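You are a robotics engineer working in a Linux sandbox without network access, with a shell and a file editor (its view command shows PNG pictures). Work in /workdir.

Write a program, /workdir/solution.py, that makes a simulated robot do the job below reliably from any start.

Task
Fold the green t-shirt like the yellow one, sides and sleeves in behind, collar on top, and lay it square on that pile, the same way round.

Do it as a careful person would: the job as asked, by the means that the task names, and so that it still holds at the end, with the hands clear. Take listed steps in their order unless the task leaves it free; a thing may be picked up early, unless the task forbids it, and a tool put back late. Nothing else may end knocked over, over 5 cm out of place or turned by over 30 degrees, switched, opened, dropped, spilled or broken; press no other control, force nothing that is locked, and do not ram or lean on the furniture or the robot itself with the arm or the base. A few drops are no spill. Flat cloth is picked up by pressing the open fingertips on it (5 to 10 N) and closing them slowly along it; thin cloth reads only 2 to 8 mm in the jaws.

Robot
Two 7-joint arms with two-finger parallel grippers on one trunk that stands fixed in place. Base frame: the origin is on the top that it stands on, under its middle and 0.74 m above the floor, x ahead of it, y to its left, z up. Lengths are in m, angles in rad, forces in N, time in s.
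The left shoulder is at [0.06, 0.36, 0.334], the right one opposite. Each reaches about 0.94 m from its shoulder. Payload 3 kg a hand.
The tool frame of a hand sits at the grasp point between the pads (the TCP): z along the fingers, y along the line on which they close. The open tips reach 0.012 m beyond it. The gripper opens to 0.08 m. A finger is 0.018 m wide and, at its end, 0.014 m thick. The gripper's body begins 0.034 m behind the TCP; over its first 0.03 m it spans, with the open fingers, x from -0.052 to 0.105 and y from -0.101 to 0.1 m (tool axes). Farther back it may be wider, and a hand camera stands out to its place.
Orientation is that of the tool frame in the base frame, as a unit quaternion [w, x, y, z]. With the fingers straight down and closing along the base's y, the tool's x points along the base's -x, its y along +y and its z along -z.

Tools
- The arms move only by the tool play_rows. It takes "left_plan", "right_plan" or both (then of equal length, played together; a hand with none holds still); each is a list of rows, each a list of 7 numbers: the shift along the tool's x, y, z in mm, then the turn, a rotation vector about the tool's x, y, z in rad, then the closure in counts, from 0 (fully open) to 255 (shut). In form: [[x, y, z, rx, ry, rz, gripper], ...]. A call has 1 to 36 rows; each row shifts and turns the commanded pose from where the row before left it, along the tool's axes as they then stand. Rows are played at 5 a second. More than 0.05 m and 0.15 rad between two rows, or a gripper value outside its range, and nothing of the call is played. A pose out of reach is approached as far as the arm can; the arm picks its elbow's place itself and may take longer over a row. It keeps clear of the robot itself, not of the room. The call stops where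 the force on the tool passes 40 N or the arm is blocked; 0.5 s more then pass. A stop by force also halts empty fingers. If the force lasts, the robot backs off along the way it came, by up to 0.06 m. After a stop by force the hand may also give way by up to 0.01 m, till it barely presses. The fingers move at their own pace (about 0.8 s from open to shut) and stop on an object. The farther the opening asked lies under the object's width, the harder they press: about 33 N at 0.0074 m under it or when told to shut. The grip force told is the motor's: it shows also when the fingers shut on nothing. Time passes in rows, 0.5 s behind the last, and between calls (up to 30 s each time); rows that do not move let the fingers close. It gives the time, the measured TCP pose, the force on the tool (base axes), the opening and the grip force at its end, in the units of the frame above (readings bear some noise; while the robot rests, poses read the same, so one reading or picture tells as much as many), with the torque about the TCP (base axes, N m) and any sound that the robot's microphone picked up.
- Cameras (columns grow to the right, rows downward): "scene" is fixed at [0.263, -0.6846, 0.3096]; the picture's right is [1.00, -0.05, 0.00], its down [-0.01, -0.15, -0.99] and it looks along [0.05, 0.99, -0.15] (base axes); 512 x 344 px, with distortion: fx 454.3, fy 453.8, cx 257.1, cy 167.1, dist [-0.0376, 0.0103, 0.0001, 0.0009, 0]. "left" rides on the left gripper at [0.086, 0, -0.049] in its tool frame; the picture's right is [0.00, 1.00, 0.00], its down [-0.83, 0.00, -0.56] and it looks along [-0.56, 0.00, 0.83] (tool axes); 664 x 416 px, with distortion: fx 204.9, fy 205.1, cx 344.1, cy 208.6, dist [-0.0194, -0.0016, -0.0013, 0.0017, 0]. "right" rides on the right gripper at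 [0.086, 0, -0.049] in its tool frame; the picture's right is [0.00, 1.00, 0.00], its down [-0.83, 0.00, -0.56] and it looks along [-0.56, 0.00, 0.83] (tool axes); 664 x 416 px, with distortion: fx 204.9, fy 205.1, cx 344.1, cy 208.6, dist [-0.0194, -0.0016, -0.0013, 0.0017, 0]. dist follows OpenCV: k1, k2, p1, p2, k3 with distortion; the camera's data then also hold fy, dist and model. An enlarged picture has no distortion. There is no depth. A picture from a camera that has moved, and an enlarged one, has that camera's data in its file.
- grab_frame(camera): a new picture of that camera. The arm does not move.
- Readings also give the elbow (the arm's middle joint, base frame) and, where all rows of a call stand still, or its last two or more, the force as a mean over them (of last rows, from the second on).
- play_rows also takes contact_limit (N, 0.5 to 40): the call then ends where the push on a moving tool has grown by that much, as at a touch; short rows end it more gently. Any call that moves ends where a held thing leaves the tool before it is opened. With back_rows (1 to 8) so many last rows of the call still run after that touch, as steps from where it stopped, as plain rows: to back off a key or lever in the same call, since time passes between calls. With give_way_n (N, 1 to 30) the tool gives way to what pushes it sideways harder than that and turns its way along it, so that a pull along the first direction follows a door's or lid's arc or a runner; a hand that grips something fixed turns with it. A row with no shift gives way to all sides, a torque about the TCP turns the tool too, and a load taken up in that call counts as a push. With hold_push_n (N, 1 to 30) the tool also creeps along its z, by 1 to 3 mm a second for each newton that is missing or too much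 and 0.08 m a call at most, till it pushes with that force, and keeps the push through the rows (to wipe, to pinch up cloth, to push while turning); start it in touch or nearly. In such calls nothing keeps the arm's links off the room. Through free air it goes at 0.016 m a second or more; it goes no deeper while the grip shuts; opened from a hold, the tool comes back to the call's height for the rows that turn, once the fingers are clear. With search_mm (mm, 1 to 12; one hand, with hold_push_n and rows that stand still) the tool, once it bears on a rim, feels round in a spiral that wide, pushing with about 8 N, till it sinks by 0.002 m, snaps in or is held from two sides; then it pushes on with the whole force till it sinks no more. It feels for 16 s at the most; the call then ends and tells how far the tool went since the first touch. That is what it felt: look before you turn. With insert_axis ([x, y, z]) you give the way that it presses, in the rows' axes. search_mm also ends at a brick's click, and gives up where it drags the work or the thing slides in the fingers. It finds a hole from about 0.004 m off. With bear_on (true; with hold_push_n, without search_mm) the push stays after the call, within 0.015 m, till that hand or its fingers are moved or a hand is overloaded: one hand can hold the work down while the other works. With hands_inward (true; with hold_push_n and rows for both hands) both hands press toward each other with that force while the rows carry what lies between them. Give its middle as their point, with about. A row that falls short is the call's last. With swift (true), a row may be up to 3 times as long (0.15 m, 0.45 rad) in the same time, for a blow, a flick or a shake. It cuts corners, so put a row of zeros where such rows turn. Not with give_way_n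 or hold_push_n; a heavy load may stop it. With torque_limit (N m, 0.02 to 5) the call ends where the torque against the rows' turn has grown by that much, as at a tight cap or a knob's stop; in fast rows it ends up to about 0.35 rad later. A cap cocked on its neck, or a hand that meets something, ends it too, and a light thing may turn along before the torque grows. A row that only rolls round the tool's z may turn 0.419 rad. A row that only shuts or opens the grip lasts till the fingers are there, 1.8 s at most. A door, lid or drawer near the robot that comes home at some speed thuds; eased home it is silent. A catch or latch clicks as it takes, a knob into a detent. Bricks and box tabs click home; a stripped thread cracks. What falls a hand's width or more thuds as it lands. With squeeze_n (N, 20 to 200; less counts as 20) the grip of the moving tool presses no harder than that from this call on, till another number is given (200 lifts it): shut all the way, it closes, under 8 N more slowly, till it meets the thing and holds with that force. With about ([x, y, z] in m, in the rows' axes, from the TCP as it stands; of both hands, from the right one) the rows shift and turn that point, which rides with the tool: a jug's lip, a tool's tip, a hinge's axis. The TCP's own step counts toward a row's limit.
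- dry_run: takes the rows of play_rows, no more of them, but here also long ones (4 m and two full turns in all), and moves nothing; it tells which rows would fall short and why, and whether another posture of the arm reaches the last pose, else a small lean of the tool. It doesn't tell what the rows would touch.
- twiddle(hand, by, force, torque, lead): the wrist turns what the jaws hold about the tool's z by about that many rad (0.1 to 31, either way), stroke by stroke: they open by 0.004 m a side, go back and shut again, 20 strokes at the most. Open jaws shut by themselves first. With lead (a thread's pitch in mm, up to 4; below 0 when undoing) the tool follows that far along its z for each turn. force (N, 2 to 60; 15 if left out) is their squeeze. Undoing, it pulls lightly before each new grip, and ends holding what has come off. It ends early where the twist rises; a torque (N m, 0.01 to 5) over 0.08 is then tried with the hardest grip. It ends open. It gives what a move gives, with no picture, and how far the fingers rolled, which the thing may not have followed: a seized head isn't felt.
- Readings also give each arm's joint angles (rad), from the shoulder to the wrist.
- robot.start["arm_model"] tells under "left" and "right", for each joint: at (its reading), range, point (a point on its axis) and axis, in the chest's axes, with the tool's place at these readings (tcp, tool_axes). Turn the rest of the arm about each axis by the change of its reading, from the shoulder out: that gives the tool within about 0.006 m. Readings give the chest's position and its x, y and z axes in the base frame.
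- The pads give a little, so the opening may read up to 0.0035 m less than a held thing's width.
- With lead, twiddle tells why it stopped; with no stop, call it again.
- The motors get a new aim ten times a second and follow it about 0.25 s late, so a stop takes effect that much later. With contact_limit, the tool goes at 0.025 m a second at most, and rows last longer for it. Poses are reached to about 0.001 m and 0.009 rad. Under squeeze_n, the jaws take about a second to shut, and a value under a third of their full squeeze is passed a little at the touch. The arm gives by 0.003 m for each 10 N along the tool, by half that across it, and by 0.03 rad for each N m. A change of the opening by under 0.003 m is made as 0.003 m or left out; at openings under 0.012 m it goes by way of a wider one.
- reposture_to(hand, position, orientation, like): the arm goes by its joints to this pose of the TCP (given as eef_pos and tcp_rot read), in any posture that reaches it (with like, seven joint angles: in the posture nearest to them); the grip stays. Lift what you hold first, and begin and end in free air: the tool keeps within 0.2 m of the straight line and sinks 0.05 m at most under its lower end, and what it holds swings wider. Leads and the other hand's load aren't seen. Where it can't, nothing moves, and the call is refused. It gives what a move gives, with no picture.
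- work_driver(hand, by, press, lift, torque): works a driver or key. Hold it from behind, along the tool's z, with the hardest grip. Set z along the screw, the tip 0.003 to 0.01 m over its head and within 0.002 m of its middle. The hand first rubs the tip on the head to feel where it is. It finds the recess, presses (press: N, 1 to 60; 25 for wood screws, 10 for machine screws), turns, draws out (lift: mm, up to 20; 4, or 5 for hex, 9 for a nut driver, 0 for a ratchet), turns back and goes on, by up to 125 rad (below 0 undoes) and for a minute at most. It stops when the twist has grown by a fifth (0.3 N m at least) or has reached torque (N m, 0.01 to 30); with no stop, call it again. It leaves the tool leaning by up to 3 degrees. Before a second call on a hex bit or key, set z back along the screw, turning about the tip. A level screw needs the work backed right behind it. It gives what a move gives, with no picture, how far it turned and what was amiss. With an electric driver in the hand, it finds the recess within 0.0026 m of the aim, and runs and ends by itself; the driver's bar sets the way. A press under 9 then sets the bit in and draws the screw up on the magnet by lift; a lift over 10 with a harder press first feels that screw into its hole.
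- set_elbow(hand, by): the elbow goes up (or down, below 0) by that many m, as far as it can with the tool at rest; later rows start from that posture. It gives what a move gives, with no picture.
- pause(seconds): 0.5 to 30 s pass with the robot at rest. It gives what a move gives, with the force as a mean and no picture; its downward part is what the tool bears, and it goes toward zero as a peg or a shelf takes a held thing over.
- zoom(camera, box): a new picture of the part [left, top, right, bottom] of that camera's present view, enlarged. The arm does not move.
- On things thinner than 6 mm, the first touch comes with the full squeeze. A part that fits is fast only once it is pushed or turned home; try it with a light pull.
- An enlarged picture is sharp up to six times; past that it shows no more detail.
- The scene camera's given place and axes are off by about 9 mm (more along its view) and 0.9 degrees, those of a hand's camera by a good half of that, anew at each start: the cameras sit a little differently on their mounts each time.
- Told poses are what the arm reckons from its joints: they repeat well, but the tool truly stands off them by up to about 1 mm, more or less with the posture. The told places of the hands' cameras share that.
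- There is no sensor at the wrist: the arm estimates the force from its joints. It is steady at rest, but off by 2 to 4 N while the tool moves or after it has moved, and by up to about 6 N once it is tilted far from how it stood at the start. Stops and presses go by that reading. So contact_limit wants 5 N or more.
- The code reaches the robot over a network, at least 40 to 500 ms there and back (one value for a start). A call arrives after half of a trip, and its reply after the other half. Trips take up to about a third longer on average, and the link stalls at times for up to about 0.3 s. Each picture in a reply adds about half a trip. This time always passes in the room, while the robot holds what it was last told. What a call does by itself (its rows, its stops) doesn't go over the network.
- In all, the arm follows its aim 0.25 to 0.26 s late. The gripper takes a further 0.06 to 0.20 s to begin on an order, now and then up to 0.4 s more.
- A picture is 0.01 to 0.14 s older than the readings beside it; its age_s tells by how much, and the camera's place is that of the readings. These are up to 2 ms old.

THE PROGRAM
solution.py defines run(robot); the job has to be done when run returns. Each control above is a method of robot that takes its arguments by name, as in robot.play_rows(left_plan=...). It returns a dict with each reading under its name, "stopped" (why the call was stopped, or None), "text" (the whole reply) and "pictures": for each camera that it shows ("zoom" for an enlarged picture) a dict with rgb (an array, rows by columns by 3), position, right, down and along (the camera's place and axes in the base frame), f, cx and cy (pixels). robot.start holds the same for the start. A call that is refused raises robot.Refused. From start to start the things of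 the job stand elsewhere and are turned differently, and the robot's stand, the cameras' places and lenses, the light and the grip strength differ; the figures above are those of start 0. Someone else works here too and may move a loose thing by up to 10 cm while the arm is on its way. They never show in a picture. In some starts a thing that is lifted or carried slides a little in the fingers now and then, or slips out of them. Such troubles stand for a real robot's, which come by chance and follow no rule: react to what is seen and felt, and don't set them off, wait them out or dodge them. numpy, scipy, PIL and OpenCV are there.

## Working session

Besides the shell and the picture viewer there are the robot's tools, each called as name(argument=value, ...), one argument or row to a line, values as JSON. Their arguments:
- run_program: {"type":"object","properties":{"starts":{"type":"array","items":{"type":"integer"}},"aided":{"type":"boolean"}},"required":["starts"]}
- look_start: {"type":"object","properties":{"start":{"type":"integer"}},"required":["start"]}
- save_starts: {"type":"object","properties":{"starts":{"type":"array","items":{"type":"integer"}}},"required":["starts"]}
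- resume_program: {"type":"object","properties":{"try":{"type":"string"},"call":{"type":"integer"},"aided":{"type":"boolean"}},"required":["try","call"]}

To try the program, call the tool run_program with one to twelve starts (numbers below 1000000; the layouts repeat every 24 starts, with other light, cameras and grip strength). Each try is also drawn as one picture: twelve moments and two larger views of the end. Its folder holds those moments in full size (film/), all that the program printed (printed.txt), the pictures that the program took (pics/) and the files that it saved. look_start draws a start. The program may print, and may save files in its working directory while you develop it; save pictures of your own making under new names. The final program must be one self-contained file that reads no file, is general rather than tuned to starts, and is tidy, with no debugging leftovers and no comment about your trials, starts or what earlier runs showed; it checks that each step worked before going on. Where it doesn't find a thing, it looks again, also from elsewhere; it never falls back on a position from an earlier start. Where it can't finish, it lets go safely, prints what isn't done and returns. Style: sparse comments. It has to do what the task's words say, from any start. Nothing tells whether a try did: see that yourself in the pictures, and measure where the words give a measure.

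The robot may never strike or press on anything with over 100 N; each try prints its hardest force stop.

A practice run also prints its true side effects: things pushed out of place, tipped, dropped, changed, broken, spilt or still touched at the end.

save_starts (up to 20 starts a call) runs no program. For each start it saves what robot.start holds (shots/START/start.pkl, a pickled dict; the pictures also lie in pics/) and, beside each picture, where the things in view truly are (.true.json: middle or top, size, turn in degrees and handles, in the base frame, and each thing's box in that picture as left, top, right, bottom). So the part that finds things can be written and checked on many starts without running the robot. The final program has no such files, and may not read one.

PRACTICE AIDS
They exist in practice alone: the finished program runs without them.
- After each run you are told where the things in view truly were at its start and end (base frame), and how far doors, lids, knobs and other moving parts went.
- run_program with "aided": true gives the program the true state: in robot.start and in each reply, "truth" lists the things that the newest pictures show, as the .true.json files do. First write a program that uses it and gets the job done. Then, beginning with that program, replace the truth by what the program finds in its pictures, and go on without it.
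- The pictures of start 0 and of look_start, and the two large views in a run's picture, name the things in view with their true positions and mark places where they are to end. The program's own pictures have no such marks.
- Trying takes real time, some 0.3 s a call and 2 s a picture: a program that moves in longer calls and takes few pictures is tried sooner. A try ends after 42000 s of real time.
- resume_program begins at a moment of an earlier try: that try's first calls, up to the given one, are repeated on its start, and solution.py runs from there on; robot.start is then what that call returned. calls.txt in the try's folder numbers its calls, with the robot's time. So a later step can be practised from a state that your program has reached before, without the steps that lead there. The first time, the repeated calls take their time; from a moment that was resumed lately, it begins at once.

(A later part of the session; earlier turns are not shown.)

View /workdir/tmp/a.png

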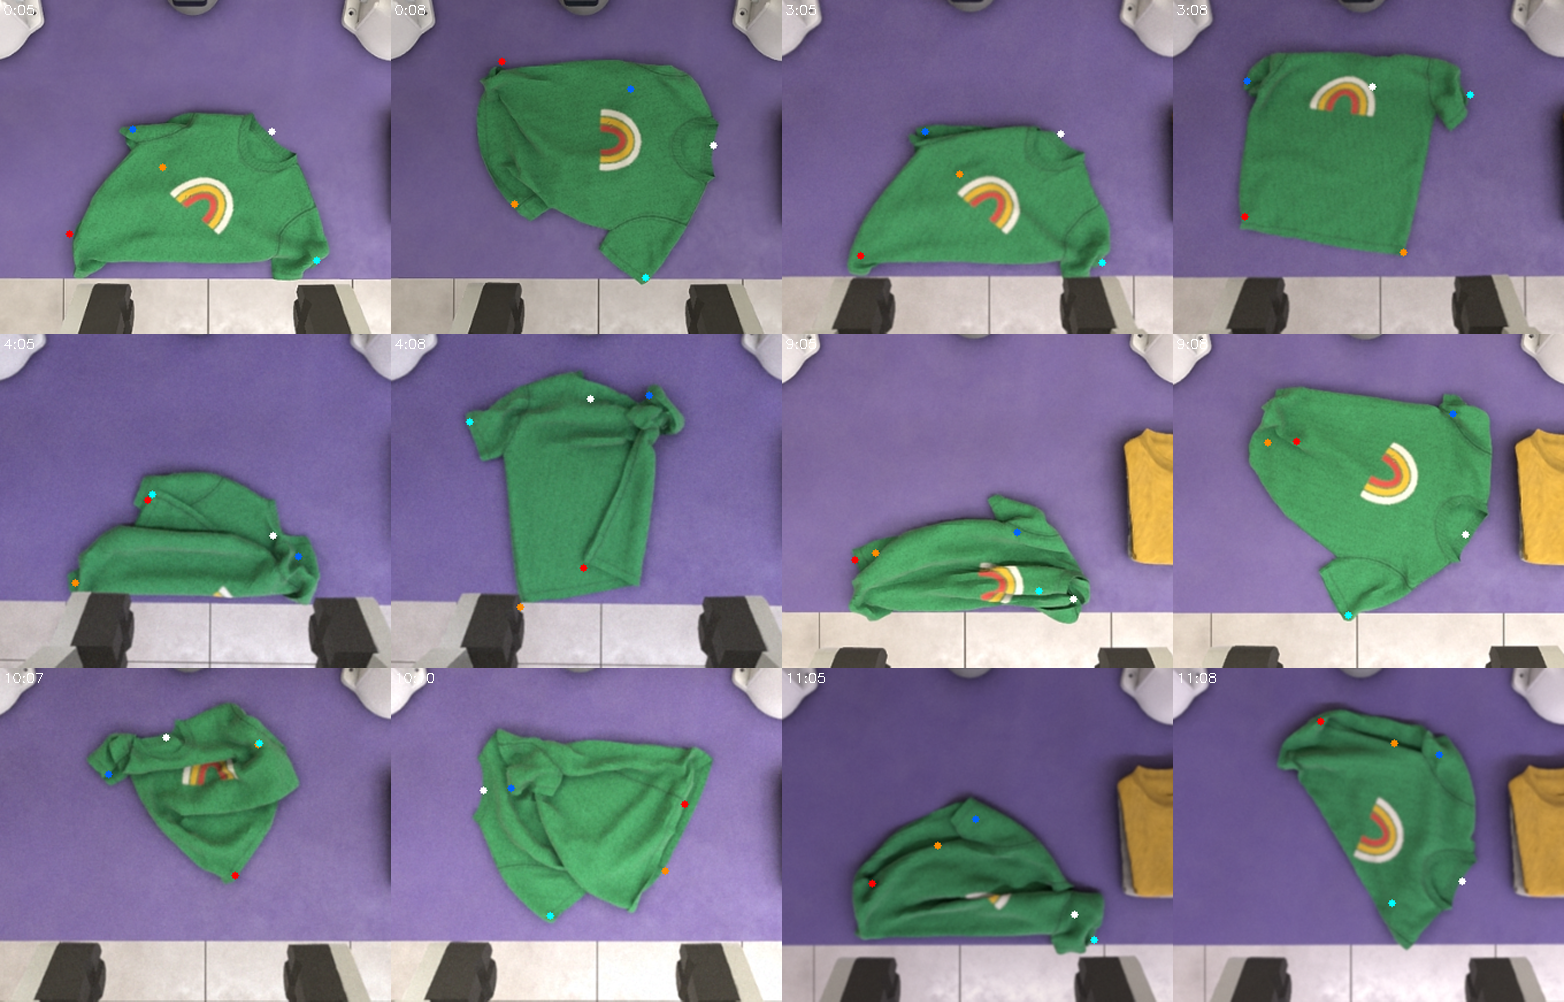

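```bash
cd /workdir; ls; ls dev runs; wc -l dev/*.py; cat dev/base.py
```

```text
dev
pics
runs
shots
solution.py
start0
tmp
dev:
base.py
debug.py
e1.py
e10.py
e2.py
e3.py
e4.py
e5.py
e6.py
e7.py
e8.py
e9.py
grid.py
hands.py
kin.py
lib.py
mk.sh
mock.py
see.py
sheet.py
tops.py
vis.py
x.py

runs:
002_start1
004_start0
005_start0
006_start1
006_start2
006_start3
006_start4
007_start0
007_start1
007_start10
007_start11
007_start2
007_start3
007_start4
007_start5
007_start6
007_start7
007_start8
007_start9
008_start0
009_start0
010_start3
011_start3
012_start3
013_start3
014_start3
015_start3
016_start3
m_start0
m_start1
m_start2
m_start3
  126 dev/base.py
   23 dev/debug.py
   24 dev/e1.py
   17 dev/e10.py
   45 dev/e2.py
  166 dev/e3.py
   16 dev/e4.py
   12 dev/e5.py
   14 dev/e6.py
   11 dev/e7.py
   17 dev/e8.py
   21 dev/e9.py
   15 dev/grid.py
  104 dev/hands.py
   30 dev/kin.py
   77 dev/lib.py
   97 dev/mock.py
   56 dev/see.py
   13 dev/sheet.py
   19 dev/tops.py
   24 dev/vis.py
   39 dev/x.py
  966 total
import cv2
import numpy as np
from scipy import ndimage, optimize
from scipy.spatial.transform import Rotation as Rot

HANDS = ("left", "right")
SIDE = {"left": 1, "right": -1}
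OTHER = {"left": "right", "right": "left"}
FULL_OPEN = 0.08
TIP = 0.012
CAMERA_AT = np.array([0.086, 0.0, -0.049])
CAMERA_TILT = 0.594
WALL_X = -0.22


# ---------------------------------------------------------------- geometry

def unit(v):
    return np.asarray(v, float) / (np.linalg.norm(v) + 1e-12)


def heading(v):
    return np.arctan2(v[1], v[0])


def direction(angle):
    return np.array([np.cos(angle), np.sin(angle)])


def at(xy, z):
    return np.array([xy[0], xy[1], z])


def down(yaw=0.0, lean=0.0, roll=0.0):
    """Fingers down, closing along yaw + 90 degrees; lean lifts the camera's side."""
    return Rot.from_euler("ZYX", [yaw, lean, roll]) * Rot.from_rotvec([0, np.pi, 0])


def pitched(rot, angle):
    """The same grip with the wrist tipped away from the robot."""
    return Rot.from_rotvec([0, angle, 0]) * rot


def overhead(xy, height):
    rot = down(0.0, CAMERA_TILT)
    return at(xy, height) - rot.apply(CAMERA_AT), rot


# ---------------------------------------------------------------- arms

class ArmModel:
    """Predicts the joints and the swept volume of one arm for a batch of tool paths."""

    TOOL_BALLS = np.array([
        [0, 0.025, -0.012, 0.022], [0, -0.025, -0.012, 0.022], [0.086, 0, -0.052, 0.024],
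        [-0.03, 0, -0.06, 0.028], [0, 0.072, -0.064, 0.036], [0, -0.072, -0.064, 0.036],
        [0, 0, -0.125, 0.075], [0, 0, -0.19, 0.052], [0, 0, -0.245, 0.052]])
    LINK_RADII = [0.09, 0.075, 0.075, 0.075, 0.07, 0.07, 0.07, 0.07, 0.07, 0.07, 0.06, 0.06]
    RADII = np.r_[LINK_RADII, TOOL_BALLS[:, 3]]

    def __init__(self, model, chest):
        self.zero = np.array(model["at"])
        self.low, self.high = np.array(model["range"]).T
        self.points = np.array(model["point"]) + chest
        self.axes = np.array([unit(a) for a in model["axis"]])
        self.tcp = np.array(model["tcp"]) + chest
        self.tool = Rot.from_matrix(np.array(model["tool_axes"]).T).as_matrix()
        self.skew = [np.cross(np.eye(3), a) for a in self.axes]

    def forward(self, q):
        rot, shift = np.tile(np.eye(3), (len(q), 1, 1)), np.zeros((len(q), 3))
        points, axes = [], []
        for i, k in enumerate(self.skew):
            points.append(rot @ self.points[i] + shift)
            axes.append(rot @ self.axes[i])
            turn = (q[:, i] - self.zero[i])[:, None, None]
            rot = rot @ (np.eye(3) + np.sin(turn) * k + (1 - np.cos(turn)) * (k @ k))
            shift = points[-1] - rot @ self.points[i]
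        return rot @ self.tcp + shift, rot @ self.tool, np.stack(points, 1), np.stack(axes, 1)

    def follow(self, q, places, rots):
        """Joint paths for tool paths (paths x steps), moving the joints as little as it can."""
        q = np.tile(q, (len(places), 1))
        path = []
        for t in range(places.shape[1]):
            for _ in range(2):
                tcp, rot, points, axes = self.forward(q)
                error = np.c_[places[:, t] - tcp,
                              0.5 * np.cross(rot, rots[:, t], axis=1).sum(2)]
                jac = np.concatenate([np.cross(axes, tcp[:, None] - points), axes], 2)
                gram = jac.transpose(0, 2, 1) @ jac + 1e-4 * np.eye(6)
                step = (jac @ np.linalg.solve(gram, error[..., None]))[..., 0]
                step *= np.minimum(1, 0.4 / (np.abs(step).max(1, keepdims=True) + 1e-9))
                q = np.clip(q + step, self.low, self.high)
            path.append(q)
        return np.stack(path, 1)

    def balls(self, q):
        tcp, rot, p, a = self.forward(q.reshape(-1, 7))
        shoulder, upper, elbow, wrist = p[:, 1], p[:, 2], p[:, 3], p[:, 4]
        fore = a[:, 4] * np.sum((elbow - wrist) * a[:, 4], 1, keepdims=True)
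        links = [shoulder - [0, 0, 0.28], shoulder - [0, 0, 0.13],
                 shoulder + 0.055 * a[:, 1], shoulder - 0.055 * a[:, 1],
                 0.4 * shoulder + 0.6 * upper, elbow + 0.05 * a[:, 3], elbow - 0.05 * a[:, 3],
                 wrist + 0.75 * fore, wrist + 0.5 * fore, wrist + 0.25 * fore,
                 wrist + 0.055 * a[:, 5], wrist - 0.055 * a[:, 5]]
        tool = tcp[:, None] + self.TOOL_BALLS[:, :3] @ rot.transpose(0, 2, 1)
        balls = np.concatenate([np.stack(links, 1), tool], 1)
        return tcp.reshape(*q.shape[:-1], 3), balls.reshape(*q.shape[:-1], -1, 3)

    def rehearse(self, q, places, rots):
        """Balls along each path and its least margins (m; joint margins count 0.1 m a radian)."""
        path = self.follow(q, places, rots)
        tcp, balls = self.balls(path)
        mast = np.stack([-0.01 - 0.12 * balls[..., 2], 0 * balls[..., 2]], -1)
        foot = np.linalg.norm(balls - [0.02, 0, 0.06], axis=-1) - 0.06
        pole = np.linalg.norm(balls[..., :2] - mast, axis=-1) - 0.035
        own = np.linalg.norm(balls[:, :, :4, None] - balls[:, :, None, 10:], axis=-1)
        margins = {
            "reach": 0.05 - 10 * np.linalg.norm(tcp - places, axis=-1),
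            "joints": 0.1 * (np.minimum(path - self.low, self.high - path).min(-1) - 0.03),
            "wall": (balls[..., 0] - self.RADII).min(-1) - WALL_X,
            "mast": (np.minimum(foot, pole) - self.RADII).min(-1),
            "base": (own - self.RADII[:4, None] - self.RADII[10:]).min((-1, -2)),
            "table": (balls[..., 5:12, 2] - self.RADII[5:12]).min(-1) - 0.06}
        return path, balls, margins
```

```bash
cd /workdir; cat dev/hands.py dev/see.py dev/debug.py dev/x.py dev/mk.sh
```

```text
class Trouble(Exception):
    """A step did not work out."""


def between(a, b, fractions):
    """Places, rotations and openings on the straight way from goal a to goal b."""
    f = np.asarray(fractions)[:, None]
    turn = (a[1].inv() * b[1]).as_rotvec()
    return a[0] + (b[0] - a[0]) * f, a[1] * Rot.from_rotvec(turn * f), a[2] + (b[2] - a[2]) * f[:, 0]


class Hands:
    """Both arms. A plan is a list of steps; a step maps hands to (place, rotation, opening)."""

    def __init__(self, robot):
        self.robot = robot
        self.reading = robot.start
        chest = np.array(robot.start["chest position"])
        self.model = {h: ArmModel(START_MODEL(robot)[h], chest) for h in HANDS}
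        self.opening = {h: 0.0 if robot.start[h + "_grasp_force"] > 10 else robot.start[h + "_grip_width"] for h in HANDS}

    def place(self, hand):
        return np.array(self.reading[hand + "_eef_pos"])

    def rot(self, hand):
        return Rot.from_quat(np.roll(self.reading[hand + "_tcp_rot"], -1))

    def joints(self, hand):
        return np.array(self.reading[hand + "_joint angles"])

    def holds(self, hand):
        return self.opening[hand] == 0 and self.reading[hand + "_grip_width"] > 0.0006

    def goals(self, plan, hand):
        """The hand's present state and its state after each step; None keeps a value."""
        goals = [(self.place(hand), self.rot(hand), self.opening[hand])]
        for step in plan:
            asked = tuple(step.get(hand, ())) + (None,) * 3
            goals.append(tuple(old if new is None else new for old, new in zip(goals[-1], asked)))
        return goals

    def margins(self, plans, samples=8):
        """The least clearance of each of several equally long plans."""
        fractions = np.arange(1, samples + 1) / samples
        balls, least = {}, {}
        for hand in HANDS:
            places, rots = [], []
            for plan in plans:
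                goals = self.goals(plan, hand)
                legs = [between(a, b, fractions) for a, b in zip(goals, goals[1:])]
                places.append(np.concatenate([leg[0] for leg in legs]))
                rots.append(np.concatenate([leg[1].as_matrix() for leg in legs]))
            _, balls[hand], found = self.model[hand].rehearse(
                self.joints(hand), np.array(places), np.array(rots))
            least.update({hand + " " + name: m[:, 1:].min(1) for name, m in found.items()})
        left, right = (balls[h][:, 1:, 4:].astype(np.float32) for h in HANDS)
        gaps = np.linalg.norm(left[:, :, :, None] - right[:, :, None], axis=-1)
        radii = ArmModel.RADII[4:]
        least["arms"] = (gaps - radii - radii[:, None]).min((1, 2, 3))
        self.least = least
        return np.min(list(least.values()), 0)

    def best(self, options, comfort=0.02):
        """The safe one of (cost, plan) options that is cheapest and roomiest, or None."""
        margins = self.margins([plan for _, plan in options])
        score = np.array([cost for cost, _ in options]) + 100 * np.maximum(0, comfort - margins)
        i = int(np.argmin(score + 1000 * (margins < 0)))
        log("plan", len(options), "cost %.2f margin %.3f" % (options[i][0], margins[i]), min(self.least, key=lambda k: self.least[k][i]))
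        return options[i][1] if margins[i] >= 0 else None

    def rows(self, plan):
        goals = {h: self.goals(plan, h) for h in HANDS if any(h in step for step in plan)}
        rows = {h: [] for h in goals}
        for i, step in enumerate(plan):
            pace = step.get("pace", 0.22) / 5
            count = step.get("rows", 1)
            for g in goals.values():
                count = max(count, np.linalg.norm(g[i + 1][0] - g[i][0]) / pace,
                            (g[i][1].inv() * g[i + 1][1]).magnitude() / max(0.14, 3.3 * pace))
            count = int(np.ceil(count - 1e-6))
            for hand, g in goals.items():
                places, rots, openings = between(g[i], g[i + 1], np.arange(count + 1) / count)
                shifts = rots[:-1].inv().apply(np.diff(places, axis=0)) * 1000
                turns = (rots[:-1].inv() * rots[1:]).as_rotvec()
                closure = np.clip(np.round(255 * (1 - openings[1:] / FULL_OPEN)), 0, 255)
                rows[hand] += np.c_[shifts, turns, closure].tolist()
        return rows

    def play(self, plan, **options):
        rows = self.rows(plan)
        ends = {h: self.goals(plan, h)[-1] for h in rows}
        if any(step.get("pace", 0) > 0.24 for step in plan):
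            options["swift"] = True
        for first in range(0, len(next(iter(rows.values()))), 36):
            part = {h + "_plan": r[first:first + 36] for h, r in rows.items()}
            self.reading = self.robot.play_rows(**part, **options)
            log_reading(self, ends, len(next(iter(part.values()))), options)
            if self.reading["stopped"]:
                break
        self.opening.update({h: end[2] for h, end in ends.items()})
        miss = max(np.linalg.norm(self.place(h) - end[0]) for h, end in ends.items())
        return not self.reading["stopped"] and miss < 0.012


# ---------------------------------------------------------------- seeing

CELL = 0.002
MAP_ORIGIN = np.array([0.0, -0.66])
MAP_SHAPE = (340, 700)


def to_table(cells):
    return MAP_ORIGIN + np.asarray(cells) * CELL


def to_cell(xy):
    return (np.asarray(xy) - MAP_ORIGIN) / CELL


def project(picture, points):
    d = points - picture["position"]
    depth = np.maximum(d @ picture["along"], 1e-3)
    x, y = d @ picture["right"] / depth, d @ picture["down"] / depth
    if "dist" in picture:
        k1, k2, p1, p2, k3 = picture["dist"]
        r2 = np.minimum(x * x + y * y, 6.0)
        k = 1 + r2 * (k1 + r2 * (k2 + r2 * k3))
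        x, y = (x * k + 2 * p1 * x * y + p2 * (r2 + 2 * x * x),
                y * k + p1 * (r2 + 2 * y * y) + 2 * p2 * x * y)
    return np.stack([picture["f"] * x + picture["cx"],
                     picture.get("fy", picture["f"]) * y + picture["cy"]], -1)


def flatten(picture, height):
    """The picture as a map of the level plane at that height."""
    xy = to_table(np.indices(MAP_SHAPE).transpose(1, 2, 0))
    uv = project(picture, np.dstack([xy, np.full(MAP_SHAPE, height)])).astype(np.float32)
    return cv2.remap(picture["rgb"], uv[..., 0], uv[..., 1], cv2.INTER_LINEAR)


def channels(rgb):
    return cv2.GaussianBlur(rgb.astype(np.float32), (0, 0), 0.7).transpose(2, 0, 1)


def is_green(rgb):
    r, g, b = channels(rgb)
    return (g > 1.15 * r + 2) & (g > 1.0 * b + 2)


def largest(mask):
    labels, count = ndimage.label(ndimage.binary_closing(mask, iterations=1))
    if not count:
        return mask
    return ndimage.binary_fill_holes(labels == 1 + np.argmax(np.bincount(labels.ravel())[1:]))


def points_of(mask):
    return to_table(np.argwhere(mask))


import os, pickle, time
np.set_printoptions(precision=3, suppress=True, linewidth=200)
try: START = int(os.getcwd().split('start')[-1].split('_')[0])
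except ValueError: START = 0
_T0 = time.time(); _N = [0]
def START_MODEL(robot):
    return robot.start.get('arm_model') or pickle.load(open('/workdir/shots/0/start.pkl', 'rb'))['arm_model']
def log(*a):
    print(*a, file=open('log.txt', 'a'), flush=True)
def log_reading(s, ends, n, options):
    r = s.reading
    pickle.dump({k: v for k, v in r.items() if k != 'pictures'}, open('state.pkl', 'wb'))
    log(f"  t={r['time']:.1f} real={time.time()-_T0:.0f} n={n} {','.join(options)}", *[f"{h[0]}:{s.place(h)} miss={np.linalg.norm(s.place(h)-ends[h][0]):.3f} w={r[h+'_grip_width']:.4f} F={np.round(r[h+'_ft_force'],1)} q={np.round(s.joints(h),1)}" for h in ends])
    x = [l for l in r['text'].split('\n') if l and not l.startswith(('left_', 'right_', 'left joints', 'right joints', 'chest', 'time'))]
    if x: log('    !!', x)
def keep(name, reply, cam):
    _N[0] += 1
    tr = [t for t in reply.get('truth') or [] if 'green' in t['name']]
    pickle.dump((reply['pictures'][cam], tr[0] if tr else None), open(f'p{_N[0]:02d}_{name}.pkl', 'wb'))
    log('pic', _N[0], name, tr and {k: tr[0].get(k) for k in ('own_corners', 'neck', 'lies_open')})
    return tr[0] if tr else None

FAST = 0.4
def park(hand):
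    return np.array([0.44, SIDE[hand] * 0.50, 0.33]), down(-SIDE[hand] * 0.4, 0.3)
def yaw_for(h, closing): return SIDE[h] * ((SIDE[h] * (closing - np.pi / 2) + 2.3) % np.pi - 2.3)
class X:
    def __init__(s, robot): s.robot = robot; s.H = Hands(robot)
    def go(s, plan, **kw):
        if s.H.best([(0, plan)]) is None and s.H.margins([plan])[0] < -0.01: raise Trouble('unsafe')
        return s.H.play(plan, **kw)
    def peek(s, name='scene'): return keep(name, s.robot.grab_frame(camera='scene'), 'scene')
    def look(s, hand='left', first=(), xy=(0.35, 0.0), height=0.55, box=(190, 100, 498, 293)):
        s.go(list(first) + [{hand: (*overhead(xy, height), 0.08), OTHER[hand]: park(OTHER[hand]), 'pace': FAST}])
        r = s.robot.zoom(camera=hand, box=list(box)); s.truth = keep('top', r, 'zoom')
        s.map = flatten(r['pictures']['zoom'], 0.005); s.mask = largest(is_green(s.map)); s.P = points_of(s.mask)
    def pinch(s, T, opening=0.04, z=0.02, force=8, first=(), also={}, plain=False, n=None):
        H = s.H
        s.go(list(first) + [{**{h: (at(xy, z + 0.06), r, opening) for h, (xy, r) in T.items()}, **also, 'pace': FAST}, {h: (at(xy, z),) for h, (xy, r) in T.items()}])
        for k in range(4):
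            H.play([{**{h: () for h in T}, 'rows': 4 if z < 0.025 or k else 7}], hold_push_n=force)
            if all(H.reading[h + '_ft_force'][2] > 0.55 * force for h in T): break
        for k in range(3):
            H.opening.update({h: H.reading[h + '_grip_width'] for h in T})
            w = max(H.opening[h] for h in T)
            slow = [{**{h: (None, None, 0.014) for h in T}, 'rows': int(np.ceil((w - 0.014) / 0.006))}] if w > 0.016 else []
            H.play(slow + [{h: (None, None, 0.0) for h in T}], hold_push_n=force)
            if not H.reading['stopped']: break
        return all(H.holds(h) for h in T)
    def grip(s, T, opening=0.04, **kw):
        if s.pinch(T, opening, plain=True, **kw): return True
        log('plain pinch failed')
        T = {h: v for h, v in T.items() if not s.H.holds(h)}
        kw.pop('first', None); kw.pop('also', None)
        return s.pinch(T, opening, **kw)
    def spread(s, hands, opening=0.04, force=5):
        s.H.play([{**{h: () for h in hands}, 'rows': 3}, {**{h: (None, None, opening) for h in hands}, 'rows': 6}], hold_push_n=force)
        return [{h: (s.H.place(h) + [0, 0, 0.07],) for h in hands}]
    def loose(s, hands, opening=0.02, shift=(0.015, 0, 0.05)):
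        return [{h: (None, None, opening) for h in hands}, {**{h: (s.H.place(h) + shift,) for h in hands}, 'pace': 0.12}]
#!/bin/bash
cd /workdir/dev; cat base.py hands.py see.py debug.py "$@" > /workdir/solution.py
```

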